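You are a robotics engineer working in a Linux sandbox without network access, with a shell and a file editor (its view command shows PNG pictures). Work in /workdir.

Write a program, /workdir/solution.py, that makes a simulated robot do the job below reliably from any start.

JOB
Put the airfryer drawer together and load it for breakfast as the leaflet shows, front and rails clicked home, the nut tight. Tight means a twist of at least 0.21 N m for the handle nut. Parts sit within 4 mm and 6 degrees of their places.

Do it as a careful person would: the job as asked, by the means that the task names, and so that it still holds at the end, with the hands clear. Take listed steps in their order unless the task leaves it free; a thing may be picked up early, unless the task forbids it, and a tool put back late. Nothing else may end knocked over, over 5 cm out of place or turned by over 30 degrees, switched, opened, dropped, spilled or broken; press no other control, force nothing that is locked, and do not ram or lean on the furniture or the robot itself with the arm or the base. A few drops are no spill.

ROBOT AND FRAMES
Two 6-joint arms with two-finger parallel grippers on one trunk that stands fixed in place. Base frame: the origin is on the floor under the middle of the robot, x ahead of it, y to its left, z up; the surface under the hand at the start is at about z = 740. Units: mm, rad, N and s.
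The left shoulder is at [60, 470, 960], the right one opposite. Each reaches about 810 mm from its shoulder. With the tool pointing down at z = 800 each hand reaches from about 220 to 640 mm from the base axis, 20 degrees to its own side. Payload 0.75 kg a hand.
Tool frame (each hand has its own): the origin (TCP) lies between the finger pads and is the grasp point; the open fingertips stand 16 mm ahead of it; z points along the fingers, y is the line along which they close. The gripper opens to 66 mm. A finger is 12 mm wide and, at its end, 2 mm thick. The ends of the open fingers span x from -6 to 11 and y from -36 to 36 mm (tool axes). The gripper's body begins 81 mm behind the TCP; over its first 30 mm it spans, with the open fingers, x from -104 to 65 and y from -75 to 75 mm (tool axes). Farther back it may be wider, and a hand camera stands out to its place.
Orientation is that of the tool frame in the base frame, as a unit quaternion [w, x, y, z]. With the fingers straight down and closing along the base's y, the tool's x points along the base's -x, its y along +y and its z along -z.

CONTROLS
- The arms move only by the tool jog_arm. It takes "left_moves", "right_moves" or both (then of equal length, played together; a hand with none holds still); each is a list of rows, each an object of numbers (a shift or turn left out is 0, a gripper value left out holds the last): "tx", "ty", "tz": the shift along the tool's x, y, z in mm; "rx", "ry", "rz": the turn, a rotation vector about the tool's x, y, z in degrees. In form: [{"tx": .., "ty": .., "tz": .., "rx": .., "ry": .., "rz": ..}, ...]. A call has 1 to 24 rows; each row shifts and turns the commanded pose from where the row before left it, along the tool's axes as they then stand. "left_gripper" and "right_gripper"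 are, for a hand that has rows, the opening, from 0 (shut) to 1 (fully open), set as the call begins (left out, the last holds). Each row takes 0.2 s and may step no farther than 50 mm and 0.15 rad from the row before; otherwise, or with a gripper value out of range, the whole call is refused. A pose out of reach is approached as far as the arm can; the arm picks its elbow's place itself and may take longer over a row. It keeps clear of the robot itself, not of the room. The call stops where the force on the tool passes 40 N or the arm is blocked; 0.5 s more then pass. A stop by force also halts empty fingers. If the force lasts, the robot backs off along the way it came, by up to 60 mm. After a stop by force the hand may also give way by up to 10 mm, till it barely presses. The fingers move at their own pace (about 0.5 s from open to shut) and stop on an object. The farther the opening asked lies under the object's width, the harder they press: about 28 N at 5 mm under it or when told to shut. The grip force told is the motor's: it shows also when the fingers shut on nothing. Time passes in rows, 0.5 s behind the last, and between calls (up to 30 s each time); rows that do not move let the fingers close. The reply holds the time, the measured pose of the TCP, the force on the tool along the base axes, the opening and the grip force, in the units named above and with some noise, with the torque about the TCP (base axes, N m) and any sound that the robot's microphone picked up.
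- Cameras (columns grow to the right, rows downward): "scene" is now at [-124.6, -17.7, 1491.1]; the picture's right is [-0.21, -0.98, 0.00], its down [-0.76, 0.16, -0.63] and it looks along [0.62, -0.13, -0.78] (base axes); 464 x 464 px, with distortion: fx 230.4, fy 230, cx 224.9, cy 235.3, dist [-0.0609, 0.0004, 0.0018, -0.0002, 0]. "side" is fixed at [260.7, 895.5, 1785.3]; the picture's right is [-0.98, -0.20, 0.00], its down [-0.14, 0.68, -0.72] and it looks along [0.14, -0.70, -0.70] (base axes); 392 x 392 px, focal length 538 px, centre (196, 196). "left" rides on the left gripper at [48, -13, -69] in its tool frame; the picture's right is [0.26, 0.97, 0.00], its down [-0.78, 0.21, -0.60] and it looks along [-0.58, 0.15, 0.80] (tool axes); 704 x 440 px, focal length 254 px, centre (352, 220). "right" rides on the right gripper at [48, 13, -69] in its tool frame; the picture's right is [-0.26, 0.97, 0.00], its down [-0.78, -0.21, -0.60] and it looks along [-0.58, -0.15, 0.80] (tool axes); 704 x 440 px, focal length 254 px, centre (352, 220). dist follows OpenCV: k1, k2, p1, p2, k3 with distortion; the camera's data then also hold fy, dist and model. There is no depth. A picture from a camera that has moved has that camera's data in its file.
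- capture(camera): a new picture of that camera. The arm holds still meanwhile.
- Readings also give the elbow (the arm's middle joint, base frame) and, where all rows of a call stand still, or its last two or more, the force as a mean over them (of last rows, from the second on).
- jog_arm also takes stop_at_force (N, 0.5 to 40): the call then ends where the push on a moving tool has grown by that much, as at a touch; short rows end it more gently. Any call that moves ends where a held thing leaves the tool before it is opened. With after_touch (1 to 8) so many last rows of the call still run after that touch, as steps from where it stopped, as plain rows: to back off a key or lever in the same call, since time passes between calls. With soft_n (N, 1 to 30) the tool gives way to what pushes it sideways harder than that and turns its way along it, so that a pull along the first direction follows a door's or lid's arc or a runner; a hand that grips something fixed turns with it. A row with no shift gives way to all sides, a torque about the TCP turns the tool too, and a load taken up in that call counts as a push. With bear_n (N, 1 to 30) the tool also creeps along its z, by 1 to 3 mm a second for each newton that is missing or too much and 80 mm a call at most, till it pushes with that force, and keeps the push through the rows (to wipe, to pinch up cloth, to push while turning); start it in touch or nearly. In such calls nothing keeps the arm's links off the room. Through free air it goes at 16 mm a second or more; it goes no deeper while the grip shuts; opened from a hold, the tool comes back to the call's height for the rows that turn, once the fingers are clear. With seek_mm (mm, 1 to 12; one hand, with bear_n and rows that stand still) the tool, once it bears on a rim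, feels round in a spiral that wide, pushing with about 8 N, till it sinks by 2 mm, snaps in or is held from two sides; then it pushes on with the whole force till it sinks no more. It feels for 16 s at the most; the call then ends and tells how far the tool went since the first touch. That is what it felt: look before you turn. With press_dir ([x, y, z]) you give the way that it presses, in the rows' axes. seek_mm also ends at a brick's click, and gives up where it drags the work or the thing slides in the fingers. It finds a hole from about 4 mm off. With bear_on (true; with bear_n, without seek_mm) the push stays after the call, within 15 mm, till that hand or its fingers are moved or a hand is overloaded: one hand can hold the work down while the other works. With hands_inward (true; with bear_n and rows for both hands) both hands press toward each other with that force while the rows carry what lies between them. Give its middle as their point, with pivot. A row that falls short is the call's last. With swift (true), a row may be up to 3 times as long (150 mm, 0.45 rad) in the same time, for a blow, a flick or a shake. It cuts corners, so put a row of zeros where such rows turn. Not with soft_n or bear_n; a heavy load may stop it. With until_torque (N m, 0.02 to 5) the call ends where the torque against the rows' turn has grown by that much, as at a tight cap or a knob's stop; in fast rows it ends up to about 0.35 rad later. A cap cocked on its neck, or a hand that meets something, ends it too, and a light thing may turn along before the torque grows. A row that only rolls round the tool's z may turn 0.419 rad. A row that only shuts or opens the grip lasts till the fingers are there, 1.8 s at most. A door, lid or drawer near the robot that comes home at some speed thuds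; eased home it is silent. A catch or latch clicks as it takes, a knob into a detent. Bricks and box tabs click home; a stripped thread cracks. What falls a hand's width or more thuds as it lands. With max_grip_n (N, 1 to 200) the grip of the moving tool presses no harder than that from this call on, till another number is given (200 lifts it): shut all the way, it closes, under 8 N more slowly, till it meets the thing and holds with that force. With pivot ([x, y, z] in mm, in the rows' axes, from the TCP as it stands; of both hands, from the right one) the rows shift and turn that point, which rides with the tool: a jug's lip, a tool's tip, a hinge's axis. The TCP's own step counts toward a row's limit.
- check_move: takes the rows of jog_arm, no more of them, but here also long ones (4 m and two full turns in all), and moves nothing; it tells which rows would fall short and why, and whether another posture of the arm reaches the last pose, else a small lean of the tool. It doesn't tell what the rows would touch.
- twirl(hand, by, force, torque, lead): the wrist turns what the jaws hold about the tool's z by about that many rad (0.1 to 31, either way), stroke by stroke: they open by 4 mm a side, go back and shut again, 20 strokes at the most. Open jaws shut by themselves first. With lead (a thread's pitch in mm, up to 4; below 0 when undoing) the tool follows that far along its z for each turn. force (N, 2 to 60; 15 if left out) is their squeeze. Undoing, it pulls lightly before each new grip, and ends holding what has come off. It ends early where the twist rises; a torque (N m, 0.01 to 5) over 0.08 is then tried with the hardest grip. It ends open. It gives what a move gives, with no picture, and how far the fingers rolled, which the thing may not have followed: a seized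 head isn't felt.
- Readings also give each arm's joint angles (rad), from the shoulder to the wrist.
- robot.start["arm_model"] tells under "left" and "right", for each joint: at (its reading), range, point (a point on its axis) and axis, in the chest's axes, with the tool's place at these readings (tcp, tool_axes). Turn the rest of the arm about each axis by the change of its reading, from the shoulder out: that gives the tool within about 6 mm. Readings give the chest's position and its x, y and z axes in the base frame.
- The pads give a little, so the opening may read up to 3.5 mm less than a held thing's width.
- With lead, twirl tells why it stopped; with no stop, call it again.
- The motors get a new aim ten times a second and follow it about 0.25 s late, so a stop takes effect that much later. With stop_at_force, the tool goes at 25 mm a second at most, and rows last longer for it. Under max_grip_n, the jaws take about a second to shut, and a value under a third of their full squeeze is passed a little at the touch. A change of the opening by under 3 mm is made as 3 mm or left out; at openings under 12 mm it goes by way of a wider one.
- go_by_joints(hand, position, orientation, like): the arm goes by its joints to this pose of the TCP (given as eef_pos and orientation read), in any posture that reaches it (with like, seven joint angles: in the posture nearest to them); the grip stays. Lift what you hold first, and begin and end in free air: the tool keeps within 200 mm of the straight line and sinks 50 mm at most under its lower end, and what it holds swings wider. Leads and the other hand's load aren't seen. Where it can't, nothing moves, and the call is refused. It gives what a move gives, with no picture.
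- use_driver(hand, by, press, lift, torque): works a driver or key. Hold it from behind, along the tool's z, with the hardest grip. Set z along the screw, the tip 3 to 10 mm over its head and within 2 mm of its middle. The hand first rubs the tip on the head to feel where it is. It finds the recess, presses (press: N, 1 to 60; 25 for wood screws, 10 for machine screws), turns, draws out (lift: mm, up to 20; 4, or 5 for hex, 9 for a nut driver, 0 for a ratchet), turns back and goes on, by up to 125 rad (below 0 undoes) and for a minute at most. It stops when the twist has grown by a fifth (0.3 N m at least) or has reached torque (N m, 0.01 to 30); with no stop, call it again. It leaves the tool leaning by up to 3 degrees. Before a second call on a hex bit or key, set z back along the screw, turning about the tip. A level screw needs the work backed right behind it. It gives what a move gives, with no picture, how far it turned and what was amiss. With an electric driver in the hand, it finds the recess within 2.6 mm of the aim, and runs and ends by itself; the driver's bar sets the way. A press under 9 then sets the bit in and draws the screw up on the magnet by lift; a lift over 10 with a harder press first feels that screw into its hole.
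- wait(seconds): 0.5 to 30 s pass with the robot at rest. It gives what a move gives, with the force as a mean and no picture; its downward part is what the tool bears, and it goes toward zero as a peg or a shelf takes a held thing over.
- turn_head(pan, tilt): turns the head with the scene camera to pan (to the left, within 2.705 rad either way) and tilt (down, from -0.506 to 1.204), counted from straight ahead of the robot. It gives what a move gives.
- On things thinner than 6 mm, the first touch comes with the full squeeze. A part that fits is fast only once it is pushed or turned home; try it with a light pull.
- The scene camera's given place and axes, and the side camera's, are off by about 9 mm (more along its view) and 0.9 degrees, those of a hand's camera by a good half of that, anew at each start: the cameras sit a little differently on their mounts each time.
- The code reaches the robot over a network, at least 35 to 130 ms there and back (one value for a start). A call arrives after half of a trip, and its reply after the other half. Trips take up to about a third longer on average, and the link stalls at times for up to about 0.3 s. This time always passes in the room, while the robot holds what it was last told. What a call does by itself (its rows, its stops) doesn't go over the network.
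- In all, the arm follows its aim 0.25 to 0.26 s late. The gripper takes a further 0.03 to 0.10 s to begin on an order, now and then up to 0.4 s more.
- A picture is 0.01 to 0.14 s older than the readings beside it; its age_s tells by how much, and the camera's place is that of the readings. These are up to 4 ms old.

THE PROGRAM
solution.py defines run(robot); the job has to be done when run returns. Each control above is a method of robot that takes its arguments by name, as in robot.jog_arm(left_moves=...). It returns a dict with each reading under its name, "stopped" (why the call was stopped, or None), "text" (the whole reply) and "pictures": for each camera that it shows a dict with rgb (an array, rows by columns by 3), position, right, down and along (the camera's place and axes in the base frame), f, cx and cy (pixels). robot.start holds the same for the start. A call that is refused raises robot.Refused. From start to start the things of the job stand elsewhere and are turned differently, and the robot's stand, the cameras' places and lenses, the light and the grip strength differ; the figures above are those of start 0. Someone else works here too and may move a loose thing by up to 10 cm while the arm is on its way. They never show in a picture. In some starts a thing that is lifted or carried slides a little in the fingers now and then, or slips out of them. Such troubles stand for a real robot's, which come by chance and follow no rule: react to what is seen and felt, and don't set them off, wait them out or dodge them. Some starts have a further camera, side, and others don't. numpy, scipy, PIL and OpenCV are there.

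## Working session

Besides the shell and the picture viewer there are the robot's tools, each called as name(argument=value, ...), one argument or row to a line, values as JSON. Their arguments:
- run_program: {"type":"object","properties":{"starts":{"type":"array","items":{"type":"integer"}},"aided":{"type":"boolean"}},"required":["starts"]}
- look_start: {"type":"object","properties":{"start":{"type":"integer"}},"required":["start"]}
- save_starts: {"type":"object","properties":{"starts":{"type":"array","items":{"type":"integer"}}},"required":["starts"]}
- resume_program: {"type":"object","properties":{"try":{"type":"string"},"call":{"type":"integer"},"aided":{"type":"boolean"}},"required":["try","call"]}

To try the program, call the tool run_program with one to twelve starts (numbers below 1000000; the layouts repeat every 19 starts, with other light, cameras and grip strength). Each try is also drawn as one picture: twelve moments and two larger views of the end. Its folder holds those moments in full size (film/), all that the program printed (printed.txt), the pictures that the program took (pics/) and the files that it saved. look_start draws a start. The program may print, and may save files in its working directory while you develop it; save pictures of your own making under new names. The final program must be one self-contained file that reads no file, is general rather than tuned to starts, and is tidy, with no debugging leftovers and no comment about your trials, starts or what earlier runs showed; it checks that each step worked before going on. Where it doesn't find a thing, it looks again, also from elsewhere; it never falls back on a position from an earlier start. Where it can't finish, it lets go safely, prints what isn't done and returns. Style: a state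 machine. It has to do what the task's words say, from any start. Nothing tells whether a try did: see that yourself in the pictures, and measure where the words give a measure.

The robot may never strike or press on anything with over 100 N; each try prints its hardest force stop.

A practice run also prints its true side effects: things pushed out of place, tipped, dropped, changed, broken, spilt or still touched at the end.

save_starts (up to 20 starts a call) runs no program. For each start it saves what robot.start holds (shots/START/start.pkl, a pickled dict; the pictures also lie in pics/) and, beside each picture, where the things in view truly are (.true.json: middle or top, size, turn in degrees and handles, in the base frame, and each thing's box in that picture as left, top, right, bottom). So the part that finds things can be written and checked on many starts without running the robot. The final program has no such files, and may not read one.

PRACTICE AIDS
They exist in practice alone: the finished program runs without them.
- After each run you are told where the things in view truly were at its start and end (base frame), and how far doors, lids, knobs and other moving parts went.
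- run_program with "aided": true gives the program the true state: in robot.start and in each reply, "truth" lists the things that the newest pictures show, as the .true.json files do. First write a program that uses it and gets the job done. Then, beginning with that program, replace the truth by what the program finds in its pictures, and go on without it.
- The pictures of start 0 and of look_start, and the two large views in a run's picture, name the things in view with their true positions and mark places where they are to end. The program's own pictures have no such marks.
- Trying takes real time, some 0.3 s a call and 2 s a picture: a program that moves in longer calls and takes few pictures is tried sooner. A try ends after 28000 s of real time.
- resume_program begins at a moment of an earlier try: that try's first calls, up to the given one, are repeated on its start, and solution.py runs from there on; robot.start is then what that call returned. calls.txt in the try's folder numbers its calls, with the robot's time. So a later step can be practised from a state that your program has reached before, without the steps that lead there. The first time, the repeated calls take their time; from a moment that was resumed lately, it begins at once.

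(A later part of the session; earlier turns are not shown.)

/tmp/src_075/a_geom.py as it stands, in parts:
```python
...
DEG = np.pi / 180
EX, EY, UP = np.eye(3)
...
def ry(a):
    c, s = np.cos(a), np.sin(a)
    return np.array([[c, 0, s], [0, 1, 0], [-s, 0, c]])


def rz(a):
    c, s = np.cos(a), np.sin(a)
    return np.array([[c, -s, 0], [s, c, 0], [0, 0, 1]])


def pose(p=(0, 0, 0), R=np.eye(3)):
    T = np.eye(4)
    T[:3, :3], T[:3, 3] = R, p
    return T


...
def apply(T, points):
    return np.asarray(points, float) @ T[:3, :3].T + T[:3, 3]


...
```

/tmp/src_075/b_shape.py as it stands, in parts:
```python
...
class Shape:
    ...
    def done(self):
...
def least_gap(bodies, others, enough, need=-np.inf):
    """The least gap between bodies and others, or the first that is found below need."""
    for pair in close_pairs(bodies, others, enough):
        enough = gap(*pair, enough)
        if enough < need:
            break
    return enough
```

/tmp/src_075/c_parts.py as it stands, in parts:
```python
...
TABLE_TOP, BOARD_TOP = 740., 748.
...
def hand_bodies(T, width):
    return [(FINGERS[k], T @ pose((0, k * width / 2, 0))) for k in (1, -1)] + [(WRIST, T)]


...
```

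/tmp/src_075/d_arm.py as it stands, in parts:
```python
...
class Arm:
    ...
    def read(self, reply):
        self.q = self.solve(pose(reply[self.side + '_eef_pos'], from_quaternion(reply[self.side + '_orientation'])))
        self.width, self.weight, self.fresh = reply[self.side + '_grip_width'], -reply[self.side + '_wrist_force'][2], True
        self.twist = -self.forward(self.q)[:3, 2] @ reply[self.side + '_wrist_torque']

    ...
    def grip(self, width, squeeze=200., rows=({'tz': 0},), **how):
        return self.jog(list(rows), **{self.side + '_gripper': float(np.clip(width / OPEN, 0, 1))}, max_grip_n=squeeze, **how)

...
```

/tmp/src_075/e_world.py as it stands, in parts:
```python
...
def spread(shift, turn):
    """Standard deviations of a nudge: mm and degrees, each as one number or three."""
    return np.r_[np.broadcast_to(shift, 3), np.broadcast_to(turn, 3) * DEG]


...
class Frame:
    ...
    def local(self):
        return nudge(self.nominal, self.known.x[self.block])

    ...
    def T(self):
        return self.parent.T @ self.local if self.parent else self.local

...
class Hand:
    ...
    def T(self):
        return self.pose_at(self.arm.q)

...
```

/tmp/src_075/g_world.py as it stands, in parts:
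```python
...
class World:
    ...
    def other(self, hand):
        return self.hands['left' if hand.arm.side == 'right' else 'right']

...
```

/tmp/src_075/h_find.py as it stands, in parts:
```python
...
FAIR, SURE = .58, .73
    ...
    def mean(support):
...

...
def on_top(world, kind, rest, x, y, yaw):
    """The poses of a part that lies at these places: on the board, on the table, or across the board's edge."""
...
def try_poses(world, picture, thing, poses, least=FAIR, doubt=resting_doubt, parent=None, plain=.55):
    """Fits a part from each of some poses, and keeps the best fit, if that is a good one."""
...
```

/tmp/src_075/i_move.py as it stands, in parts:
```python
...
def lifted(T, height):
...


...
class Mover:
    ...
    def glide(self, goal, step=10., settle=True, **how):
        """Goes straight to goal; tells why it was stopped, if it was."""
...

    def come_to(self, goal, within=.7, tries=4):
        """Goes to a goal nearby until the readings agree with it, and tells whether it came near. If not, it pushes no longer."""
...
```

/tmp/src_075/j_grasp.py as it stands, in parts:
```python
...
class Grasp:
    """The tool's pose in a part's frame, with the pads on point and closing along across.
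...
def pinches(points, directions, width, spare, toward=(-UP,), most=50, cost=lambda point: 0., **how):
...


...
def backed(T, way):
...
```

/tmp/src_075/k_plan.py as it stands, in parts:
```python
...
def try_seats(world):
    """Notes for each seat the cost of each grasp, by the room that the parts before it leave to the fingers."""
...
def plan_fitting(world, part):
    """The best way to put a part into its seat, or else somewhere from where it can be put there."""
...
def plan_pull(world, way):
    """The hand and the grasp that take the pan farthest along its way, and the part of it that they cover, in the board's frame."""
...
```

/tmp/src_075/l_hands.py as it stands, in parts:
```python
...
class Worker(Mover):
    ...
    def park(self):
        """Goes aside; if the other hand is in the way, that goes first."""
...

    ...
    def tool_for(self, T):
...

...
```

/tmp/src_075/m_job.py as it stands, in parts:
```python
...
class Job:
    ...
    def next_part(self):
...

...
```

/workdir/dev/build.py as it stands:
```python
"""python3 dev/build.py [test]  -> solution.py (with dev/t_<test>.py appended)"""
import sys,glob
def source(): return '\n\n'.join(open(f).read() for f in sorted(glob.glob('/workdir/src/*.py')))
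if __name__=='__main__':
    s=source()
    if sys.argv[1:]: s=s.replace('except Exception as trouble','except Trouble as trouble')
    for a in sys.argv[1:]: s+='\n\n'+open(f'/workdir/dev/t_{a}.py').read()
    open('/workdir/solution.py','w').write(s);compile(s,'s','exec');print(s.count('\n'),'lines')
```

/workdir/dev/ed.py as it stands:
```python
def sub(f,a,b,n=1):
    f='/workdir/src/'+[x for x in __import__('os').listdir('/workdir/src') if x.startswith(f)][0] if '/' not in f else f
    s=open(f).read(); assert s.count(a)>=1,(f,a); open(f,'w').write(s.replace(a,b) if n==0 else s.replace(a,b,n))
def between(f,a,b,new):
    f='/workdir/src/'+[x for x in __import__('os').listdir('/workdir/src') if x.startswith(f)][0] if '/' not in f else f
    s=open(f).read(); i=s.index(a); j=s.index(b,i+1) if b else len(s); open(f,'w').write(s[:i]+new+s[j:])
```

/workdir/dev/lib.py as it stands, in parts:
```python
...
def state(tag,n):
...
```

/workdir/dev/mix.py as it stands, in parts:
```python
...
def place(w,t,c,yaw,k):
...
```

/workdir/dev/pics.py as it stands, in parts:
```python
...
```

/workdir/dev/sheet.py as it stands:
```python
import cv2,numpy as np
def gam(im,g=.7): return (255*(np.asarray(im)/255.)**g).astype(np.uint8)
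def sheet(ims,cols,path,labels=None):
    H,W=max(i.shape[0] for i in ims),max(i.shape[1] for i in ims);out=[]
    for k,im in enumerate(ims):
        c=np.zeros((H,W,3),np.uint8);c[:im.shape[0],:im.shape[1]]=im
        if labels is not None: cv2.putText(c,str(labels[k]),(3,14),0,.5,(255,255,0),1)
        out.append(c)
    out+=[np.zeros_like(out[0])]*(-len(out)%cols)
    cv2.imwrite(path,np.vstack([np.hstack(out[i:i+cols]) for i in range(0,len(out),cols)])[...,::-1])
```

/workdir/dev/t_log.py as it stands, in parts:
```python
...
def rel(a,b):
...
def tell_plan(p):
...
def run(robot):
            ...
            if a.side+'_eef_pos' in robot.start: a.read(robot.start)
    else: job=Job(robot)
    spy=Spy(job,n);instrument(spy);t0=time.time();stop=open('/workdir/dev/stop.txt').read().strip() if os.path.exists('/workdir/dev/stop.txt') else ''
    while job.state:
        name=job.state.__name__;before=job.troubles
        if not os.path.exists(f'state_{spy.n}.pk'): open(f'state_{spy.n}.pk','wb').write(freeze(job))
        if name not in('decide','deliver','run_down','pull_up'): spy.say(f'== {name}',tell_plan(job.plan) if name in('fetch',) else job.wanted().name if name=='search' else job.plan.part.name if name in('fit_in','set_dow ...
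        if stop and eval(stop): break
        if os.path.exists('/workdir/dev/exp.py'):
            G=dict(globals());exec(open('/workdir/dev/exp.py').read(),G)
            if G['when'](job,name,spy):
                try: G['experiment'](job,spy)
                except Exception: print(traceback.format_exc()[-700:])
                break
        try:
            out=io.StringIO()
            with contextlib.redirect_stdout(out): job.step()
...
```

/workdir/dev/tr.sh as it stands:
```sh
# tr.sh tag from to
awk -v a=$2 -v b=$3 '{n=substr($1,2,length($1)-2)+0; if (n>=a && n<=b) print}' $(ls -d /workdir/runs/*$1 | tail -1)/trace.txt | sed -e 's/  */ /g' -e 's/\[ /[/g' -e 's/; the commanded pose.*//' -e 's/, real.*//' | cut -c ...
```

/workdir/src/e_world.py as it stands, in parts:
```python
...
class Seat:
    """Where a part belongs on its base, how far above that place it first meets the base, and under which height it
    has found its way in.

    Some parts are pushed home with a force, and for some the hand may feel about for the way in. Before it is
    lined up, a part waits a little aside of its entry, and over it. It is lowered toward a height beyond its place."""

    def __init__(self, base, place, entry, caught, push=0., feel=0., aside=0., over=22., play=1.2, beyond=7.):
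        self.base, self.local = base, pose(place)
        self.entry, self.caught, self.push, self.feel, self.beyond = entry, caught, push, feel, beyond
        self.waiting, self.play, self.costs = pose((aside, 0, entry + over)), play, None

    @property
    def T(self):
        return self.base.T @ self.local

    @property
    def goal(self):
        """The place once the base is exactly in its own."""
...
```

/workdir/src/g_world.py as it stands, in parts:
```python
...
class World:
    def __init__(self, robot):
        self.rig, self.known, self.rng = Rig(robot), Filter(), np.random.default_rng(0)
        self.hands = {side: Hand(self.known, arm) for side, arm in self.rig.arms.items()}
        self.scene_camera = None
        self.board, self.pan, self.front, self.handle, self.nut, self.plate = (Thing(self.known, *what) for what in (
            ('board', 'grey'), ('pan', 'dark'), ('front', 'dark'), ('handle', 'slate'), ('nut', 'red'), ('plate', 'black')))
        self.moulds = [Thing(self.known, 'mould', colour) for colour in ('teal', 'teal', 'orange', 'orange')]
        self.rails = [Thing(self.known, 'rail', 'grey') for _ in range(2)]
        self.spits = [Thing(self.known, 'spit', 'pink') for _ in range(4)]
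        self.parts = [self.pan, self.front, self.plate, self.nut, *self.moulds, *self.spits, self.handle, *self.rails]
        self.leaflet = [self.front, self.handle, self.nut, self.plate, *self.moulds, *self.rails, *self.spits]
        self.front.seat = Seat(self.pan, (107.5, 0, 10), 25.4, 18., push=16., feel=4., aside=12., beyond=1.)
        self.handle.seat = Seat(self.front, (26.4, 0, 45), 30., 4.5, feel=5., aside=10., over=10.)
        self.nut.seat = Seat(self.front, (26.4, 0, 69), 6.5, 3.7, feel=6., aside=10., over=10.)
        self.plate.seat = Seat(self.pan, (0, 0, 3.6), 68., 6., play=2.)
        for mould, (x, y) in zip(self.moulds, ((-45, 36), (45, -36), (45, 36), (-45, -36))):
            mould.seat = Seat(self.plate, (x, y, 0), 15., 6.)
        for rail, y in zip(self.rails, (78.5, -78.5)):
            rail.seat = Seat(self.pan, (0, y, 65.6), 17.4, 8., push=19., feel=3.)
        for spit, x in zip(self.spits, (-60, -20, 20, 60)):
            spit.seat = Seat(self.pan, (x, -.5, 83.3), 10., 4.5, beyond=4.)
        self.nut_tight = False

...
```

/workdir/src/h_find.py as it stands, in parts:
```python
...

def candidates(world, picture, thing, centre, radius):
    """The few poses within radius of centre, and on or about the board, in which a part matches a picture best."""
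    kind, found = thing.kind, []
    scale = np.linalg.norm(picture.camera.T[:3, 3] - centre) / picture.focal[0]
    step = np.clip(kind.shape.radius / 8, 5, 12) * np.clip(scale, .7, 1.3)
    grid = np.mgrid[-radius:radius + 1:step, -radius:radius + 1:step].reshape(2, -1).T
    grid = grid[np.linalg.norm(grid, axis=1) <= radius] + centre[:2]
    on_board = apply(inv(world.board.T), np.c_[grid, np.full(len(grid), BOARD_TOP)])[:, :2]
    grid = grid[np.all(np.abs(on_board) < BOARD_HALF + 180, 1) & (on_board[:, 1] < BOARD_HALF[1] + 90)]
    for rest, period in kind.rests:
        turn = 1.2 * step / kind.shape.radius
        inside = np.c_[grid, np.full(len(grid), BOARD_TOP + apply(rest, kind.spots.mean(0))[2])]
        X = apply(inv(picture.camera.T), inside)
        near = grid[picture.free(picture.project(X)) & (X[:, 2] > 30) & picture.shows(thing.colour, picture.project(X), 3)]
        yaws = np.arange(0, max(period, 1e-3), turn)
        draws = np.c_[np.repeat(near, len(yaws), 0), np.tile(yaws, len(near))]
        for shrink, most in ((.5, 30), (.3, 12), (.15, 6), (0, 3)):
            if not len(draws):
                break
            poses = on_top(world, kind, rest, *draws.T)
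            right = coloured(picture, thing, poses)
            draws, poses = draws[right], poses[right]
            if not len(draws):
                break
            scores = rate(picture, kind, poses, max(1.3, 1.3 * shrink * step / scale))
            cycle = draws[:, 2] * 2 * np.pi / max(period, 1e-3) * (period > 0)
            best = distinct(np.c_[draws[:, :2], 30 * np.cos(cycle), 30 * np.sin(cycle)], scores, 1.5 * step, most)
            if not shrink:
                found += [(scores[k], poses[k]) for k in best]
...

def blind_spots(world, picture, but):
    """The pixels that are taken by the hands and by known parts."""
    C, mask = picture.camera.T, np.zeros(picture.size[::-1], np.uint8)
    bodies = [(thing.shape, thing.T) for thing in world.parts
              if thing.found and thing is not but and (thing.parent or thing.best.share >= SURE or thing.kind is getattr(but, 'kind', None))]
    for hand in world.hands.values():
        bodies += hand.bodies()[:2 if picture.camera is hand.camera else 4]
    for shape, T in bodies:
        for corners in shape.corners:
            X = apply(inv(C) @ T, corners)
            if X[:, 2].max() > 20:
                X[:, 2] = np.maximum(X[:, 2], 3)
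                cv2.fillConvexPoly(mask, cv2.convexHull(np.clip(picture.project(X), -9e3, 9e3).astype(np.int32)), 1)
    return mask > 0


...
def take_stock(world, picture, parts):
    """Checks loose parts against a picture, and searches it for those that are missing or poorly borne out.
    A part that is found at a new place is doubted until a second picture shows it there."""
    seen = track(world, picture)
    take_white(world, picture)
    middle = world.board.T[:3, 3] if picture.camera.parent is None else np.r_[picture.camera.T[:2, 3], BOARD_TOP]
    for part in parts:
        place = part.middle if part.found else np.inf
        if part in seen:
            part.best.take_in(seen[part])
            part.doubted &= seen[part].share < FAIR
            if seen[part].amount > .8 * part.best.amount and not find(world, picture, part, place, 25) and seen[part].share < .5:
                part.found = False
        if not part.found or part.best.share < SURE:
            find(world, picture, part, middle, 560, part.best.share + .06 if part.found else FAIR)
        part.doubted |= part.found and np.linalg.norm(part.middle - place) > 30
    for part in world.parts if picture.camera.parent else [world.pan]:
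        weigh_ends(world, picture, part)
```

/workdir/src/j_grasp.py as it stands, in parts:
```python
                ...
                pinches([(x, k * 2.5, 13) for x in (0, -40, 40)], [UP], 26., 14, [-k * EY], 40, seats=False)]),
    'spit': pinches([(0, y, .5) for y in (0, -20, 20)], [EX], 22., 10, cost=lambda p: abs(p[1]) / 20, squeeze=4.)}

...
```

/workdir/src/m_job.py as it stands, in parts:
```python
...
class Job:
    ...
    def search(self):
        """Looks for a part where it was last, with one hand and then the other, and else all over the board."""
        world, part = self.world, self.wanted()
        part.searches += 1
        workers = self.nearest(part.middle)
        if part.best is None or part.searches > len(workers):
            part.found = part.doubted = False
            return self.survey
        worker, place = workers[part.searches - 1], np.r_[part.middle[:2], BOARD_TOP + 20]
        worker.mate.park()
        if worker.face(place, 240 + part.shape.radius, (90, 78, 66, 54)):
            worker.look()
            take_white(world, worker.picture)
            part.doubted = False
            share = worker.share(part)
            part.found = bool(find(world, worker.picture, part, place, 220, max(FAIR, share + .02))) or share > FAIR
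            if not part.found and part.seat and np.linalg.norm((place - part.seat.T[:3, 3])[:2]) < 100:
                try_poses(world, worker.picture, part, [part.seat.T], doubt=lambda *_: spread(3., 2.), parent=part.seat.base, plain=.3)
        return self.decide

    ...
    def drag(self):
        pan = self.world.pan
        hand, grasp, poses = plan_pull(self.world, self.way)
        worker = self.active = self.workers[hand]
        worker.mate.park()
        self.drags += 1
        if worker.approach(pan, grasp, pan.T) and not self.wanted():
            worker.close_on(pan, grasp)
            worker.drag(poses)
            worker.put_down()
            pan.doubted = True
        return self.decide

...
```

```bash
cd /workdir/dev; export OMP_NUM_THREADS=1 OPENBLAS_NUM_THREADS=1 PYTHONPATH=.:$PYTHONPATH; cat > /tmp/e1.py <<'EOF'
from ed import *
sub('h_','''        if part in seen:
            part.best.take_in''','''        if part.found and part in seen:
            part.best.take_in''')
sub('h_','''def candidates(world, picture, thing, centre, radius):
    """The few poses within radius of centre, and on or about the board, in which a part matches a picture best."""''',
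'''def candidates(world, picture, thing, centre, radius, level=0.):
    """The few poses within radius of centre, on or about the board or at a level over it, in which a part matches a picture best."""''')
sub('h_','np.full(len(grid), BOARD_TOP + apply(rest, kind.spots.mean(0))[2])]','np.full(len(grid), BOARD_TOP + level + apply(rest, kind.spots.mean(0))[2])]')
sub('h_','poses = on_top(world, kind, rest, *draws.T)\n','poses = lifted(on_top(world, kind, rest, *draws.T), level)\n')
sub('h_','''def blind_spots(world, picture, but):
    """The pixels that are taken by the hands and by known parts."""
    C, mask = picture.camera.T, np.zeros(picture.size[::-1], np.uint8)
    bodies = [(thing.shape, thing.T) for thing in world.parts
              if thing.found and thing is not but and (thing.parent or thing.best.share >= SURE or thing.kind is getattr(but, 'kind', None))]
''','''def find_on_drawer(world, picture, part):
    """Searches a picture for a part that has fallen into its seat, or else has come to lie in the drawer or across its rails."""
    seat = part.seat
    sighting = try_poses(world, picture, part, [seat.T], doubt=lambda *_: spread(3., 2.), parent=seat.base, plain=.3)
    if seat.landing is None or (sighting and sighting.share > SURE):
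        return
    picture.blind = blind_spots(world, picture, part, [other for other in world.parts if other.colour == part.colour])
    poses = candidates(world, picture, part, world.pan.middle, 120, seat.landing)
    picture.blind = None
    try_poses(world, picture, part, poses, sighting.share + .05 if sighting else FAIR, lambda *_: spread(5., 4.), seat.base, .4)


def blind_spots(world, picture, but, among=None):
    """The pixels that are taken by the hands and by known parts."""
    C, mask = picture.camera.T, np.zeros(picture.size[::-1], np.uint8)
    bodies = [(thing.shape, thing.T) for thing in among or world.parts
              if thing.found and thing is not but and (thing.parent or thing.best.share >= SURE or thing.kind is getattr(but, 'kind', None))]
''')
sub('m_','''            if not part.found and part.seat and np.linalg.norm((place - part.seat.T[:3, 3])[:2]) < 100:
                try_poses(world, worker.picture, part, [part.seat.T], doubt=lambda *_: spread(3., 2.), parent=part.seat.base, plain=.3)
''','''            if not part.found and part is self.next_part() and np.linalg.norm((place - world.pan.middle)[:2]) < 220:
                find_on_drawer(world, worker.picture, part)
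''')
sub('e_','''It is lowered toward a height beyond its place."""

    def __init__(self, base, place, entry, caught, push=0., feel=0., aside=0., over=22., play=1.2, beyond=7.):
        self.base, self.local = base, pose(place)
''','''It is lowered toward a height beyond its place.
    If it falls onto the drawer, it comes to lie about as high over the board as landing tells."""

    def __init__(self, base, place, entry, caught, push=0., feel=0., aside=0., over=22., play=1.2, beyond=7., landing=None):
        self.base, self.local, self.landing = base, pose(place), landing
''')
sub('g_','6.5, 3.7, feel=6., aside=10., over=10.)','6.5, 3.7, feel=6., aside=10., over=10., landing=3.)')
sub('g_','(x, y, 0), 15., 6.)','(x, y, 0), 15., 6., landing=15.)')
sub('g_','10., 4.5, beyond=4.)','10., 4.5, beyond=4., landing=78.)')
EOF
python3 /tmp/e1.py; cat ../src/i_move.py | sed -n 1,110p; for t in $(ls -d ../runs/075*); do echo $t $(grep -c '!!' $t/trace.txt) $(grep "== fit_in" $t/trace.txt | awk '{print $1 $4}' | tr '\n' ' '); done
```

```text
# ---------------------------------------------------------------- moving a hand among the things

def lifted(T, height):
    return pose(height * UP) @ T


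def apart(A, B):
    """How far two poses are apart, a turn counting as its way at 100 mm."""
    d = between(A, B)
    return max(np.linalg.norm(d[:3]), 100 * np.linalg.norm(d[3:]))


class Mover:
    """Takes one hand to true poses, and looks through its camera."""

    def __init__(self, world, hand):
        self.world, self.hand, self.arm = world, hand, hand.arm

    def bodies(self, T):
        """The hand and its load with the tool at T."""
        shift = T @ inv(self.hand.T)
        return self.hand.bodies(T) + [(thing.shape, shift @ thing.T) for thing in self.world.things if thing.rides_on(self.hand)]

    def joints(self, T):
        """The joint angles for T, which is first drawn toward the shoulder if it's too far away."""
        while self.arm.stretch(T) > 596:
            T = pose(2 * unit((self.arm.shoulder - apply(T, (0, 0, -HAND))) * [1, 1, .2])) @ T
        return self.hand.joints_for(T)

    def sampled(self, a, b, step):
        n = int(max(apart(self.arm.forward(a), self.arm.forward(b)) / step, np.abs(b - a).max() * 150 / step)) + 1
        return list(np.linspace(a, b, n + 1)[1:])

    def ascent(self, T, q, height, step):
        """The joint angles from q, at which the tool is at T, straight up to a height."""
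        path = [q]
        for rise in np.linspace(0, height - T[2, 3], int((height - T[2, 3]) / step) + 2)[1:] if height > T[2, 3] else ():
            path.append(np.clip(path[-1] + wrap(self.joints(lifted(T, rise)) - path[-1]), JOINT_LOW, JOINT_HIGH))
        return path

    def route(self, goal, step):
        """A free way to the joint angles goal, as low as may be: up, across and down."""
        world, hand = self.world, self.hand
        obstacles = world.obstacles(but=[hand])
        ends = [hand.T, hand.pose_at(goal)]
        rooms = [world.room(self.bodies(T), obstacles) for T in ends]
        trunk = min(15., self.arm.trunk_gap(np.array(ends)).min() - 4)

        def free(path, growth):
            for q in path[::max(1, int(24 / step))]:
                T = hand.pose_at(q)
                need = min(20., *(room - 2 + max(growth * apart(T, end), apart(T, end) / 4 - 40) for room, end in zip(rooms, ends)))
                if self.arm.trunk_gap(T) < trunk or not world.clear(self.bodies(T), obstacles, need):
                    return False
            return True

        low = min(T[2, 3] for T in ends)
        for height in (0, low + 35, low + 70, low + 110, low + 160, 1080):
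            up, down = (self.ascent(T, q, height, step) for T, q in zip(ends, (self.arm.q, goal)))
            across = self.sampled(up[-1], down[-1], step)
            if free(across, .15) and free(up[1:] + down[1:], 0):
                return up[1:] + up[-1:] * (len(up) > 1) + across + down[::-1]
        return None

    def reach_one(self, goals):
        """Goes through free air to the first of some joint angles to which it finds a way, and tells whether there is one."""
        for goal in itertools.islice(goals, 5):
            path = self.route(goal, 22. if self.hand.held else 36.)
            if path:
                stopped = self.arm.follow(path, settle=True)
                if stopped:
                    raise Trouble(f'the {self.arm.side} hand was stopped on its way: {stopped}')
                return True
        return False

    def line(self, goal, step):
        """The joint angles along a straight line from the tool's pose to goal."""
        start, path = self.hand.T, [self.arm.q]
        n = int(apart(start, goal) / step) + 1
        for k in range(1, n + 1):
            path.append(self.hand.joints_for(blend(start, goal, k / n), path[-1]))
        return path[1:]

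    def glide(self, goal, step=10., settle=True, **how):
        """Goes straight to goal; tells why it was stopped, if it was."""
        return self.arm.follow(self.line(goal, step), settle=settle, **how)

    def come_to(self, goal, within=.7, tries=4):
        """Goes to a goal nearby until the readings agree with it, and tells whether it came near. If not, it pushes no longer."""
        bias = self.arm.bias.copy()
        for _ in range(tries):
            if apart(self.hand.T, goal) < within or self.glide(goal, 6.):
                break
        if apart(self.hand.T, goal) < 5:
            return True
        self.arm.bias = bias
        self.arm.fall_in_step()
        return False

    def go_aside(self):
        """Holds the hand up at its own side, out of the other's way, and tells whether it got there."""
        T = pose((450, -430 * self.arm.sign, 1150), ry(-80 * DEG) @ DOWN)
        there = apart(self.arm.forward(self.arm.q), T) < 40 or self.reach_one([self.arm.solve(T)])
        if not self.arm.in_step:
            self.arm.fall_in_step()
        return there

    def face(self, target, distance, heights=(90, 75, 60), across=None):
        """Turns the camera on target, with the picture's width along the direction across if one is given."""
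        world, hand = self.world, self.hand
../runs/075_start570 5 [178]front [220]handle [265]nut [653]plate [713]teal [776]teal [803]orange [836]orange [879]rail [942]rail [988]spit [1036]spit [1075]spit [1111]spit [1129]spit
../runs/075_start571 3 [159]front [220]handle [262]nut [656]plate [712]teal [762]teal [829]orange [862]orange [901]rail [939]rail [1002]rail [1056]spit [1109]spit [1159]spit [1211]spit
../runs/075_start575 1 [149]front [198]handle [243]nut [569]plate [624]teal [656]teal [685]orange [716]orange [756]rail [798]rail [844]spit [890]spit [939]spit [986]spit
../runs/075_start576 1 [189]front [254]handle [302]nut [671]plate [724]teal [755]teal [803]orange [845]orange [909]rail [959]rail [1015]spit [1059]spit [1099]spit [1143]spit
../runs/075_start577 4 [352]front [417]handle [469]nut [811]plate [874]teal [908]teal [948]orange [989]orange [1053]rail [1086]rail [1151]spit [1235]spit [1285]spit [1330]spit
../runs/075_start578 3 [171]front [227]handle [272]nut [627]plate [683]teal [715]teal [745]orange [779]orange [817]rail [866]rail [906]spit [955]spit [992]spit [1052]spit
../runs/075_start579 1 [244]front [290]handle [343]nut [710]plate [767]teal [797]teal [827]orange [860]orange [900]rail [952]rail [995]spit [1049]spit [1091]spit [1139]spit
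../runs/075_start580 3 [174]front [282]front [364]handle [398]nut [755]plate [816]teal [846]teal [882]orange [926]orange [995]rail [1039]rail [1091]spit [1136]spit [1194]spit [1235]spit
../runs/075_start581 3 [157]front [236]handle [279]nut [647]plate [697]teal [739]teal [785]orange [864]orange [927]rail [994]rail [1051]spit [1072]spit [1122]spit [1163]spit [1214]spit
../runs/075_start582 1 [166]front [217]handle [261]nut [616]plate [672]teal [702]teal [735]orange [772]orange [813]rail [865]rail [910]spit [955]spit [999]spit [1047]spit
../runs/075_start583 4 [344]front [392]handle [434]nut [863]plate [918]teal [933]teal [962]teal [997]teal [1032]orange [1070]orange [1115]rail [1146]rail [1185]rail [1228]spit [1269]spit [1318]spit [1360]spit
../runs/075_start594 2 [157]front [210]handle [254]nut [615]plate [678]teal [708]teal [746]orange [777]orange [862]rail [935]rail [977]spit [1035]spit [1078]spit [1126]spit
```

```bash
cd /workdir/dev; export OMP_NUM_THREADS=1 OPENBLAS_NUM_THREADS=1 PYTHONPATH=.:$PYTHONPATH; cat > /tmp/e2.py <<'EOF'
from ed import *
sub('h_','''    """Searches a picture for a part that has fallen into its seat, or else has come to lie in the drawer or across its rails."""
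    seat = part.seat
    sighting = try_poses(world, picture, part, [seat.T], doubt=lambda *_: spread(3., 2.), parent=seat.base, plain=.3)
    if seat.landing is None or (sighting and sighting.share > SURE):
        return
    picture.blind = blind_spots(world, picture, part, [other for other in world.parts if other.colour == part.colour])
    poses = candidates(world, picture, part, world.pan.middle, 120, seat.landing)
    picture.blind = None
    try_poses(world, picture, part, poses, sighting.share + .05 if sighting else FAIR, lambda *_: spread(5., 4.), seat.base, .4)
''','''    """Searches a picture for a part that has fallen into the drawer or across its rails."""
    picture.blind = blind_spots(world, picture, part, [other for other in world.parts if other.colour == part.colour])
    poses = candidates(world, picture, part, world.pan.middle, 120, part.seat.landing)
    picture.blind = None
    try_poses(world, picture, part, poses, doubt=lambda *_: spread(5., 4.), parent=part.seat.base, plain=.4)
''')
sub('m_','''            if not part.found and part is self.next_part() and np.linalg.norm((place - world.pan.middle)[:2]) < 220:
                find_on_drawer(world, worker.picture, part)
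''','''            from_seat = np.linalg.norm((place - part.seat.T[:3, 3])[:2]) if part.seat else np.inf
            if not part.found and from_seat < 100:
                try_poses(world, worker.picture, part, [part.seat.T], doubt=lambda *_: spread(3., 2.), parent=part.seat.base, plain=.3)
            if not part.found and from_seat < 260 and part.seat.landing:
                find_on_drawer(world, worker.picture, part)
''')
EOF
python3 /tmp/e2.py
cat > exp.py <<'EOF'
DROPS={'spit':[(9,0,0,22),(14,-6,12,26),(-16,8,-8,26),(-22,0,0,24)],'orange mould':[(-5,0,0,0),(0,-28,0,22)],'nut':[(-100,10,0,-35)]}
def when(job,name,spy):
    if name!='insert': return False
    w=job.holder;part=w.hand.held;done=vars(spy).setdefault('dropped',set())
    if part in done or part.name not in DROPS: return False
    done.add(part);k=[p for p in job.world.leaflet if p.name==part.name].index(part);dx,dy,yaw,h=DROPS[part.name][k]
    if 'mould' in part.name: 
        s=part.seat.local[:2,3];dx,dy,h=-s[0]*.0,-s[1]*1.,19
    T=part.seat.T@pose((dx,dy,h),rz(yaw*DEG))
    w.glide(w.tool_for(lifted(T,max(0,part.T[2,3]-T[2,3]))),6.);w.come_to(w.tool_for(T),1.)
    w.arm.grip(w.hand.grasp.width+14);w.glide(lifted(w.hand.T,25),6.);w.arm.grip(0,10.)
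    spy.say('DROPPED',part.name,dx,dy,yaw,h);job.state=job.recover
    return False
EOF
echo "075_start575 716" > resume.txt; ls ../runs/075_start575/state_716.pk; echo "job.troubles>=16 or spy.n>1600" > stop.txt; python3 build.py log; head -3 ../runs/075_start575/calls.txt
```

```text
../runs/075_start575/state_716.pk
3281 lines
1 12.6 s jog_arm
2 13.3 s go_by_joints
3 18.1 s jog_arm
```

resume_program(
  try="075_start575",
  call=716,
  aided=true,
)

```text
start 575: the program ran to its end; ended at 1519 s after 114 calls; force stops 0; side effects: none; picture: runs/077_start575/film.png
truly, at the start (base frame, mm): fryer pan middle [538.0, -15.0, 789.0], turned 178.0 degrees; drawer handle middle [437.0, -258.0, 757.0], turned -4.0 degrees; crisper plate middle [570.0, 361.0, 769.0], turned -29.0 degrees; teal egg mould middle [466.0, 156.0, 768.0], turned -66.0 degrees; orange egg mould middle [325.0, 323.0, 768.0], turned 121.0 degrees; orange egg mould middle [401.0, 306.0, 768.0], turned -91.0 degrees; teal egg mould middle [402.0, 386.0, 768.0], turned -91.0 degrees; sausage spit middle [476.0, -304.0, 763.0], turned -91.0 degrees; sausage spit middle [475.0, -344.0, 763.0], turned -91.0 degrees; sausage spit middle [475.0, -384.0, 763.0], turned -91.0 degrees; sausage spit middle [474.0, -424.0, 763.0], turned -91.0 degrees; drawer front middle [541.0, -204.0, 790.0], turned -91.0 degrees; handle nut middle [330.0, -175.0, 755.0], turned 89.0 degrees; notched rail middle [408.0, 1.0, 761.0], turned -91.0 degrees; notched rail middle [343.0, 5.0, 753.0], turned -90.0 degrees; white kitchen board middle [482.0, -20.0, 755.0], turned -91.0 degrees
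truly, at the end (base frame, mm): fryer pan middle [412.0, -36.0, 789.0], turned -166.0 degrees; drawer handle middle [260.0, -73.0, 812.0], turned -169.0 degrees; crisper plate middle [426.0, -36.0, 777.0], turned -166.0 degrees; teal egg mould middle [478.0, -61.0, 772.0], turned -123.0 degrees; orange egg mould middle [463.0, 4.0, 784.0], turned 12.0 degrees; orange egg mould middle [391.0, -82.0, 772.0], turned -58.0 degrees; teal egg mould middle [373.0, -12.0, 772.0], turned -122.0 degrees; sausage spit middle [476.0, -304.0, 763.0], turned -91.0 degrees; sausage spit middle [475.0, -344.0, 763.0], turned -91.0 degrees; sausage spit middle [475.0, -384.0, 763.0], turned -91.0 degrees; sausage spit middle [474.0, -424.0, 763.0], turned -91.0 degrees; drawer front middle [306.0, -63.0, 800.0], turned -166.0 degrees; handle nut middle [294.0, -66.0, 829.0], turned 9.0 degrees; notched rail middle [529.0, 224.0, 761.0], turned -26.0 degrees; notched rail middle [623.0, -331.0, 761.0], turned -91.0 degrees
[729] recover: the orange mould has left the fingers
[829] Not done: orange mould, rail, rail, spit, spit, spit, spit
JUDGE 14/14 seen, worst 402.2 plate[-2  3  0]y0t0 mould[-1  4  0]y0t0 mould[-3 10 12]y0t102 mould[-2  4  0]y0t0 mould[-1  3  0]y0t0
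calls 830 clock 1519 real 161 cpu 45 troubles 1
```

```bash
cd /workdir/dev; export OMP_NUM_THREADS=1 OPENBLAS_NUM_THREADS=1 PYTHONPATH=.:$PYTHONPATH; sh tr.sh 077_start575 716 775 170 | head -40; python3 pics.py 077_start575 716 760 1 3
```

```text
[716] == fit_in orange mould (0 s
[719] look l pan:0.55/59 plate:0.82/64 mould:0.68/60 mould:0.68/55 seat [-2.2 -4.1 37.5] rot[-0.2 -0.3 -0.2] grip [0.1 0.4 0.8] rot[1.3 0.7 -0. ] w3.1
[719] vagueness 0.61
[719] == insert (1218 s
[728] DROPPED orange mould 0.0 36.0 0 19
[729] look l pan:0.84/32 plate:0.64/92 mould:0.69/25 mould:0.34/51 mould:0.71/50 seat [1.5 34.8 57.8] rot[1.3 0.7 -0.2] grip [0.1 0.4 0.8] rot[1.2 0.7 -0.1] w0.0
[729] !! recover: the orange mould has left the fingers
[729] == recover (1237 s
[729] == search orange mould (1237 s
[734] look r board:0.85/54 pan:0.62/69 front:0.55/26 plate:0.77/105 mould:0.73/36 mould:0.72/31 mould:0.68/32 spit:0.83/28 spit:0.85/26 spit:0.84/29 
[734] == search orange mould (1252 s
[740] look l board:0.84/43 pan:0.78/53 front:0.77/30 plate:0.77/106 mould:0.76/33 mould:0.67/31 mould:0.67/34 rail:0.82/41 
[740] == search orange mould (1268 s
[740] == survey (1268 s
[762] == find_ledge (1329 s
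[762] == search orange mould (1329 s
[762] == survey (1329 sTraceback (most recent call last):
  File "/workdir/dev/pics.py", line 8, in <module>
    ims+=[np.zeros_like(ims[0])]*(-len(ims)%c)
                        ~~~^^^
IndexError: list index out of range
```

View /workdir/view/s.png

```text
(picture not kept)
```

```bash
cd /workdir/dev; sed -i "1s/.*/DROPS={'spit':[(9,0,0,22),(12,-6,9,26),(14,8,-6,26),(-12,0,0,24)]}/" exp.py; head -1 exp.py; python3 build.py log
```

```text
DROPS={'spit':[(9,0,0,22),(12,-6,9,26),(14,8,-6,26),(-12,0,0,24)]}
3281 lines
```

resume_program(
  try="075_start575",
  call=716,
  aided=true,
)

```text
start 575: the program ran to its end; ended at 1887 s after 386 calls; force stops 0; side effects: none; picture: runs/078_start575/film.png
truly, at the start (base frame, mm): fryer pan middle [538.0, -15.0, 789.0], turned 178.0 degrees; drawer handle middle [437.0, -258.0, 757.0], turned -4.0 degrees; crisper plate middle [570.0, 361.0, 769.0], turned -29.0 degrees; teal egg mould middle [466.0, 156.0, 768.0], turned -66.0 degrees; orange egg mould middle [325.0, 323.0, 768.0], turned 121.0 degrees; orange egg mould middle [401.0, 306.0, 768.0], turned -91.0 degrees; teal egg mould middle [402.0, 386.0, 768.0], turned -91.0 degrees; sausage spit middle [476.0, -304.0, 763.0], turned -91.0 degrees; sausage spit middle [475.0, -344.0, 763.0], turned -91.0 degrees; sausage spit middle [475.0, -384.0, 763.0], turned -91.0 degrees; sausage spit middle [474.0, -424.0, 763.0], turned -91.0 degrees; drawer front middle [541.0, -204.0, 790.0], turned -91.0 degrees; handle nut middle [330.0, -175.0, 755.0], turned 89.0 degrees; notched rail middle [408.0, 1.0, 761.0], turned -91.0 degrees; notched rail middle [343.0, 5.0, 753.0], turned -90.0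 degrees; white kitchen board middle [482.0, -20.0, 755.0], turned -91.0 degrees
truly, at the end (base frame, mm): fryer pan middle [412.0, -36.0, 789.0], turned -166.0 degrees; drawer handle middle [260.0, -73.0, 812.0], turned -169.0 degrees; crisper plate middle [424.0, -34.0, 777.0], turned -166.0 degrees; teal egg mould middle [476.0, -57.0, 772.0], turned -121.0 degrees; orange egg mould middle [458.0, 12.0, 772.0], turned 30.0 degrees; orange egg mould middle [389.0, -80.0, 772.0], turned -58.0 degrees; teal egg mould middle [371.0, -10.0, 772.0], turned -122.0 degrees; sausage spit middle [376.0, -41.0, 842.0], turned -166.0 degrees; sausage spit middle [480.0, -14.0, 832.0], turned -166.0 degrees; sausage spit middle [403.0, -33.0, 832.0], turned -166.0 degrees; sausage spit middle [441.0, -24.0, 832.0], turned -166.0 degrees; drawer front middle [306.0, -63.0, 800.0], turned -166.0 degrees; handle nut middle [294.0, -65.0, 829.0], turned 9.0 degrees; notched rail middle [404.0, 43.0, 827.0], turned 14.0 degrees; notched rail middle [442.0, -109.0, 827.0], turned -166.0 degrees; white kitchen board middle [483.0, -19.0, 755.0], turned -91.0 degrees
[861] recover: the spit has left the fingers
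[940] recover: the spit has left the fingers
[1017] recover: the spit has left the fingers
[1094] recover: the spit has left the fingers
[1099] decide: there is no way to put the spit in
[1101] drag: neither hand can get hold of the pan
[1101] drag: neither hand can get hold of the pan
[1101] drag: neither hand can get hold of the pan
[1101] drag: neither hand can get hold of the pan
[1101] drag: neither hand can get hold of the pan
[1101] drag: neither hand can get hold of the pan
[1101] drag: neither hand can get hold of the pan
[1101] drag: neither hand can get hold of the pan
[1101] drag: neither hand can get hold of the pan
[1101] drag: neither hand can get hold of the pan
[1101] drag: neither hand can get hold of the pan
JUDGE 14/14 seen, worst 15.9 spit[-12   1  10]y0t0
calls 1102 clock 1868 real 436 cpu 100 troubles 16
```

```bash
cd /workdir/runs; t=$(ls -d 07*_start575 | tail -1); echo $t; grep -n "DROPPED\|!!\|== \|sits spit\|JUDGE" $t/trace.txt | sed -n '/DROPPED/,$p' | cut -d: -f2- | cut -c1-120 | head -90
```

```text
078_start575
[860] DROPPED spit 9 0 0 22
[861] !! recover: the spit has left the fingers
[861] == recover  (1449 s, real 164, cpu 35)
[861] == search spit (1449 s, real 164, cpu 35)
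[866] == fetch spit cost 0.8 left lean 30 at [0.  0.  0.5] final (1461 s, real 169, cpu 37)
[882] == fit_in spit (1492 s, real 183, cpu 38)
[888] == insert  (1501 s, real 192, cpu 40)
[906] == set_right spit (1518 s, real 206, cpu 42)
[906] == release  (1518 s, real 206, cpu 42)
[908] == check  (1524 s, real 209, cpu 42)
[910]   sits spit [ 0.3 -0.2  1.2] rot[-0.1  0.   0.3]
[910] == fetch spit cost 1.3 right lean 10 at [0.  0.  0.5] final (1524 s, real 212, cpu 44)
[924] == fit_in spit (1552 s, real 224, cpu 45)
[931] == insert  (1568 s, real 237, cpu 47)
[939] DROPPED spit 12 -6 9 26
[940] !! recover: the spit has left the fingers
[940] == recover  (1582 s, real 245, cpu 48)
[940] == search spit (1582 s, real 245, cpu 48)
[945] == fetch spit cost 0.5 right lean 10 at [0.  0.  0.5] final (1594 s, real 251, cpu 50)
[957] == fit_in spit (1617 s, real 262, cpu 51)
[962] == insert  (1626 s, real 270, cpu 53)
[985] == set_right spit (1648 s, real 287, cpu 56)
[985] == release  (1648 s, real 287, cpu 56)
[987] == check  (1652 s, real 289, cpu 56)
[989]   sits spit [ 0.6 -0.4  0.6] rot[-0.3  0.   0. ]
[989] == fetch spit cost 1.4 right lean 0 at [0.  0.  0.5] final (1652 s, real 292, cpu 58)
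[1001] == fit_in spit (1678 s, real 303, cpu 59)
[1008] == insert  (1695 s, real 316, cpu 62)
[1016] DROPPED spit 14 8 -6 26
[1017] !! recover: the spit has left the fingers
[1017] == recover  (1710 s, real 323, cpu 63)
[1017] == search spit (1710 s, real 323, cpu 63)
[1022] == fetch spit cost 0.1 right lean 0 at [0.  0.  0.5] final (1722 s, real 329, cpu 65)
[1036] == fit_in spit (1749 s, real 341, cpu 66)
[1042] == insert  (1762 s, real 352, cpu 69)
[1058] == set_right spit (1777 s, real 365, cpu 72)
[1058] == release  (1777 s, real 365, cpu 72)
[1060] == check  (1782 s, real 366, cpu 72)
[1062]   sits spit [-0.4 -0.8  1. ] rot[-0.2  0.  -0.1]
[1062] == fetch spit cost 0.5 right lean 0 at [0.  0.  0.5] final (1782 s, real 369, cpu 74)
[1078] == fit_in spit (1816 s, real 383, cpu 75)
[1085] == insert  (1833 s, real 397, cpu 78)
[1093] DROPPED spit -12 0 0 24
[1094] !! recover: the spit has left the fingers
[1094] == recover  (1848 s, real 404, cpu 79)
[1094] == search spit (1848 s, real 404, cpu 79)
[1099] !! decide: there is no way to put the spit in
[1099] == recover  (1864 s, real 411, cpu 82)
[1099] == search pan (1864 s, real 411, cpu 82)
[1101] == arrange  (1868 s, real 414, cpu 83)
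[1101] == drag  (1868 s, real 415, cpu 83)
[1101] !! drag: neither hand can get hold of the pan
[1101] == recover  (1868 s, real 416, cpu 84)
[1101] == arrange  (1868 s, real 416, cpu 84)
[1101] == drag  (1868 s, real 417, cpu 85)
[1101] !! drag: neither hand can get hold of the pan
[1101] == recover  (1868 s, real 417, cpu 86)
[1101] == arrange  (1868 s, real 417, cpu 86)
[1101] == drag  (1868 s, real 418, cpu 87)
[1101] !! drag: neither hand can get hold of the pan
[1101] == recover  (1868 s, real 419, cpu 88)
[1101] == arrange  (1868 s, real 419, cpu 88)
[1101] == drag  (1868 s, real 420, cpu 88)
[1101] !! drag: neither hand can get hold of the pan
[1101] == recover  (1868 s, real 420, cpu 89)
[1101] == arrange  (1868 s, real 420, cpu 89)
[1101] == drag  (1868 s, real 421, cpu 89)
[1101] !! drag: neither hand can get hold of the pan
[1101] == recover  (1868 s, real 421, cpu 90)
[1101] == arrange  (1868 s, real 421, cpu 90)
[1101] == drag  (1868 s, real 422, cpu 90)
[1101] !! drag: neither hand can get hold of the pan
[1101] == recover  (1868 s, real 423, cpu 91)
[1101] == arrange  (1868 s, real 423, cpu 91)
[1101] == drag  (1868 s, real 424, cpu 92)
[1101] !! drag: neither hand can get hold of the pan
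[1101] == recover  (1868 s, real 425, cpu 93)
[1101] == arrange  (1868 s, real 425, cpu 93)
[1101] == drag  (1868 s, real 425, cpu 94)
[1101] !! drag: neither hand can get hold of the pan
[1101] == recover  (1868 s, real 426, cpu 95)
[1101] == arrange  (1868 s, real 426, cpu 95)
[1101] == drag  (1868 s, real 427, cpu 96)
[1101] !! drag: neither hand can get hold of the pan
[1101] == recover  (1868 s, real 428, cpu 96)
[1101] == arrange  (1868 s, real 428, cpu 96)
[1101] == drag  (1868 s, real 429, cpu 97)
[1101] !! drag: neither hand can get hold of the pan
[1101] == recover  (1868 s, real 430, cpu 98)
[1101] == arrange  (1868 s, real 430, cpu 98)
```

```bash
cd /workdir/dev; export OMP_NUM_THREADS=1 OPENBLAS_NUM_THREADS=1 PYTHONPATH=.:$PYTHONPATH; cat > /tmp/e3.py <<'EOF'
from ed import *
sub('j_','''    'spit': pinches([(0, y, .5) for y in (0, -20, 20)], [EX], 22., 10, cost=lambda p: abs(p[1]) / 20, squeeze=4.)}''',
'''    'spit': (pinches([(0, y, .5) for y in (0, -20, 20)], [EX], 22., 10, cost=lambda p: abs(p[1]) / 20, squeeze=4.)
             + [grasp for R in (ry(25 * DEG), ry(-25 * DEG)) for grasp in
                pinches([R @ (0, 0, 1.5)], [R @ EX], 22., 8, [R @ -UP], 30, cost=lambda p: 12., squeeze=4., slack=8.)])}''')
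sub('m_','''        pan = self.world.pan
        hand, grasp, poses = plan_pull(self.world, self.way)
        worker = self.active = self.workers[hand]
        worker.mate.park()
        self.drags += 1
''','''        pan, self.drags = self.world.pan, self.drags + 1
        hand, grasp, poses = plan_pull(self.world, self.way)
        worker = self.active = self.workers[hand]
        worker.mate.park()
''')
EOF
python3 /tmp/e3.py; cat > /tmp/t3.py <<'EOF'
from lib import *
job,R=state('078_start575',1099);w=job.world;try_seats(w);p=w.spits[3]
print(p.found,p.parent is w.pan,rel(p.T,p.seat.T),w.spits[3].seat.costs[66:].min())
w.pan.doubted=False
for dx in (0,-2,-4,-6):
    T=p.nominal.copy();p.nominal=pose((dx,0,0))@T
    t=time.time();pl=plan_fitting(w,p);print(dx,pl and tell_plan(pl),round(time.time()-t,1));p.nominal=T
EOF
python3 /tmp/t3.py
```

```text
True True [-12.58   0.91   9.55] rot[-0.82  0.15  0.07] inf
0 None 1.9
-2 None 2.0
-4 None 1.9
-6 None 1.7
```

```bash
cd /workdir/dev; export OMP_NUM_THREADS=1 OPENBLAS_NUM_THREADS=1 PYTHONPATH=.:$PYTHONPATH; cat > /tmp/t4.py <<'EOF'
from lib import *
job,R=state('078_start575',1099);w=job.world;try_seats(w);p=w.spits[3]
print('seat costs',[np.round(s.seat.costs[[5,69,76,83,90]],1) for s in w.spits])
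near=[t for t in w.things if t is not p]
for roll in (0,10,20,30,45,-10,-20,-30,-45):
  for up,spare in ((1.5,8),(3,6)):
    Rr=ry(roll*DEG);g=Grasp(Rr@(0,0,up),Rr@EX,Rr@-UP,0,22.,spare,slack=spare)
    out=[]
    for T,wd in ((p.T,g.opening),(p.seat.T,g.release)):
        gaps={t.name+str(i):min(least_gap(hand_bodies(backed(T@g.T,way),wd),[(t.shape,t.T)],8.) for way in (0,25,55)) for i,t in enumerate(near)}
        k=min(gaps,key=gaps.get);out.append(f'{k}:{gaps[k]:.1f}')
    out.append('own %.1f'%min(least_gap(hand_bodies(backed(p.T@g.T,way),g.opening),[(p.shape,p.T)],8.) for way in (0,25)))
    print(roll,up,spare,*out)
EOF
python3 /tmp/t4.py
```

```text
seat costs [array([ 0., 12., 12., 12., 12.]), array([ 0., 12., 12., inf, inf]), array([ 0., 12., 12., inf, inf]), array([ 0., inf, inf, inf, inf])]
0 1.5 8 spit11:0.8 board0:8.0 own 4.3
0 3 6 spit11:2.3 board0:8.0 own 3.2
10 1.5 8 spit11:1.5 front2:6.2 own 4.3
10 3 6 spit11:3.1 front2:7.1 own 3.1
20 1.5 8 spit11:3.7 front2:1.9 own 4.3
20 3 6 spit11:5.4 front2:3.5 own 3.1
30 1.5 8 spit11:6.0 front2:-3.5 own 4.2
30 3 6 spit11:7.5 front2:-2.0 own 3.1
45 1.5 8 front2:-0.2 front2:-9.1 own 4.3
45 3 6 front2:1.3 front2:-8.5 own 3.1
-10 1.5 8 spit11:-0.3 spit11:4.9 own 4.3
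-10 3 6 spit11:1.2 spit11:6.4 own 3.1
-20 1.5 8 spit11:-2.0 spit11:0.5 own 4.3
-20 3 6 spit11:-0.5 spit11:2.1 own 3.1
-30 1.5 8 spit11:-4.6 spit11:-4.9 own 4.2
-30 3 6 spit11:-3.1 spit11:-3.4 own 3.1
-45 1.5 8 spit11:-9.8 spit11:-7.6 own 4.3
-45 3 6 spit11:-8.2 spit11:-9.3 own 3.1
```

```bash
cd /workdir/dev; export OMP_NUM_THREADS=1 OPENBLAS_NUM_THREADS=1 PYTHONPATH=.:$PYTHONPATH; cat > /tmp/e4.py <<'EOF'
from ed import *
sub('j_','(ry(25 * DEG), ry(-25 * DEG))','(ry(17 * DEG), ry(-17 * DEG))')
sub('j_','pinches([R @ (0, 0, 1.5)], [R @ EX], 22., 8, [R @ -UP], 30, cost=lambda p: 12., squeeze=4., slack=8.)','pinches([R @ (0, 0, 2.)], [R @ EX], 22., 7, [R @ -UP], 30, cost=lambda p: 12., squeeze=4., slack=7.)')
EOF
python3 /tmp/e4.py; python3 /tmp/t3.py; sed -i "1s/.*/DROPS={'spit':[None,None,None,(-12,0,0,24)]}/" exp.py; python3 - <<'EOF'
s=open('/workdir/dev/exp.py').read()
s=s.replace(";dx,dy,yaw,h=DROPS[part.name][k]","\n    if not DROPS[part.name][k]: return False\n    dx,dy,yaw,h=DROPS[part.name][k]")
open('/workdir/dev/exp.py','w').write(s);compile(s,'e','exec')
EOF
python3 build.py log
```

```text
True True [-12.58   0.91   9.55] rot[-0.82  0.15  0.07] 12.399151837286613
0 spit cost 14.2 left lean 20 at [0.58 0.   1.91] final 0.9
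-2 spit cost 14.6 left lean 20 at [0.58 0.   1.91] final 0.9
-4 spit cost 15.3 right lean 17 at [0.58 0.   1.91] final 0.9
-6 None 0.9
3282 lines
```

resume_program(
  try="075_start575",
  call=716,
  aided=true,
)

```text
start 575: the program ran to its end; ended at 1736 s after 326 calls; force stops 0; side effects: none; picture: runs/079_start575/film.png
truly, at the start (base frame, mm): fryer pan middle [538.0, -15.0, 789.0], turned 178.0 degrees; drawer handle middle [437.0, -258.0, 757.0], turned -4.0 degrees; crisper plate middle [570.0, 361.0, 769.0], turned -29.0 degrees; teal egg mould middle [466.0, 156.0, 768.0], turned -66.0 degrees; orange egg mould middle [325.0, 323.0, 768.0], turned 121.0 degrees; orange egg mould middle [401.0, 306.0, 768.0], turned -91.0 degrees; teal egg mould middle [402.0, 386.0, 768.0], turned -91.0 degrees; sausage spit middle [476.0, -304.0, 763.0], turned -91.0 degrees; sausage spit middle [475.0, -344.0, 763.0], turned -91.0 degrees; sausage spit middle [475.0, -384.0, 763.0], turned -91.0 degrees; sausage spit middle [474.0, -424.0, 763.0], turned -91.0 degrees; drawer front middle [541.0, -204.0, 790.0], turned -91.0 degrees; handle nut middle [330.0, -175.0, 755.0], turned 89.0 degrees; notched rail middle [408.0, 1.0, 761.0], turned -91.0 degrees; notched rail middle [343.0, 5.0, 753.0], turned -90.0 degrees; white kitchen board middle [482.0, -20.0, 755.0], turned -91.0 degrees
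truly, at the end (base frame, mm): fryer pan middle [411.0, -35.0, 789.0], turned -165.0 degrees; drawer handle middle [260.0, -73.0, 812.0], turned -168.0 degrees; crisper plate middle [423.0, -33.0, 777.0], turned -166.0 degrees; teal egg mould middle [475.0, -56.0, 772.0], turned -120.0 degrees; orange egg mould middle [458.0, 13.0, 772.0], turned 30.0 degrees; orange egg mould middle [389.0, -79.0, 772.0], turned -58.0 degrees; teal egg mould middle [370.0, -9.0, 772.0], turned -122.0 degrees; sausage spit middle [363.0, -41.0, 832.0], turned -165.0 degrees; sausage spit middle [480.0, -13.0, 832.0], turned -165.0 degrees; sausage spit middle [403.0, -33.0, 832.0], turned -165.0 degrees; sausage spit middle [441.0, -23.0, 832.0], turned -166.0 degrees; drawer front middle [305.0, -62.0, 800.0], turned -166.0 degrees; handle nut middle [294.0, -65.0, 829.0], turned 9.0 degrees; notched rail middle [403.0, 44.0, 827.0], turned 15.0 degrees; notched rail middle [442.0, -108.0, 827.0], turned -166.0 degrees
[989] recover: the spit has left the fingers
[1041] The drawer is put together and loaded.
JUDGE 14/14 seen, worst 2.7 
calls 1042 clock 1735 real 372 cpu 61 troubles 1
```

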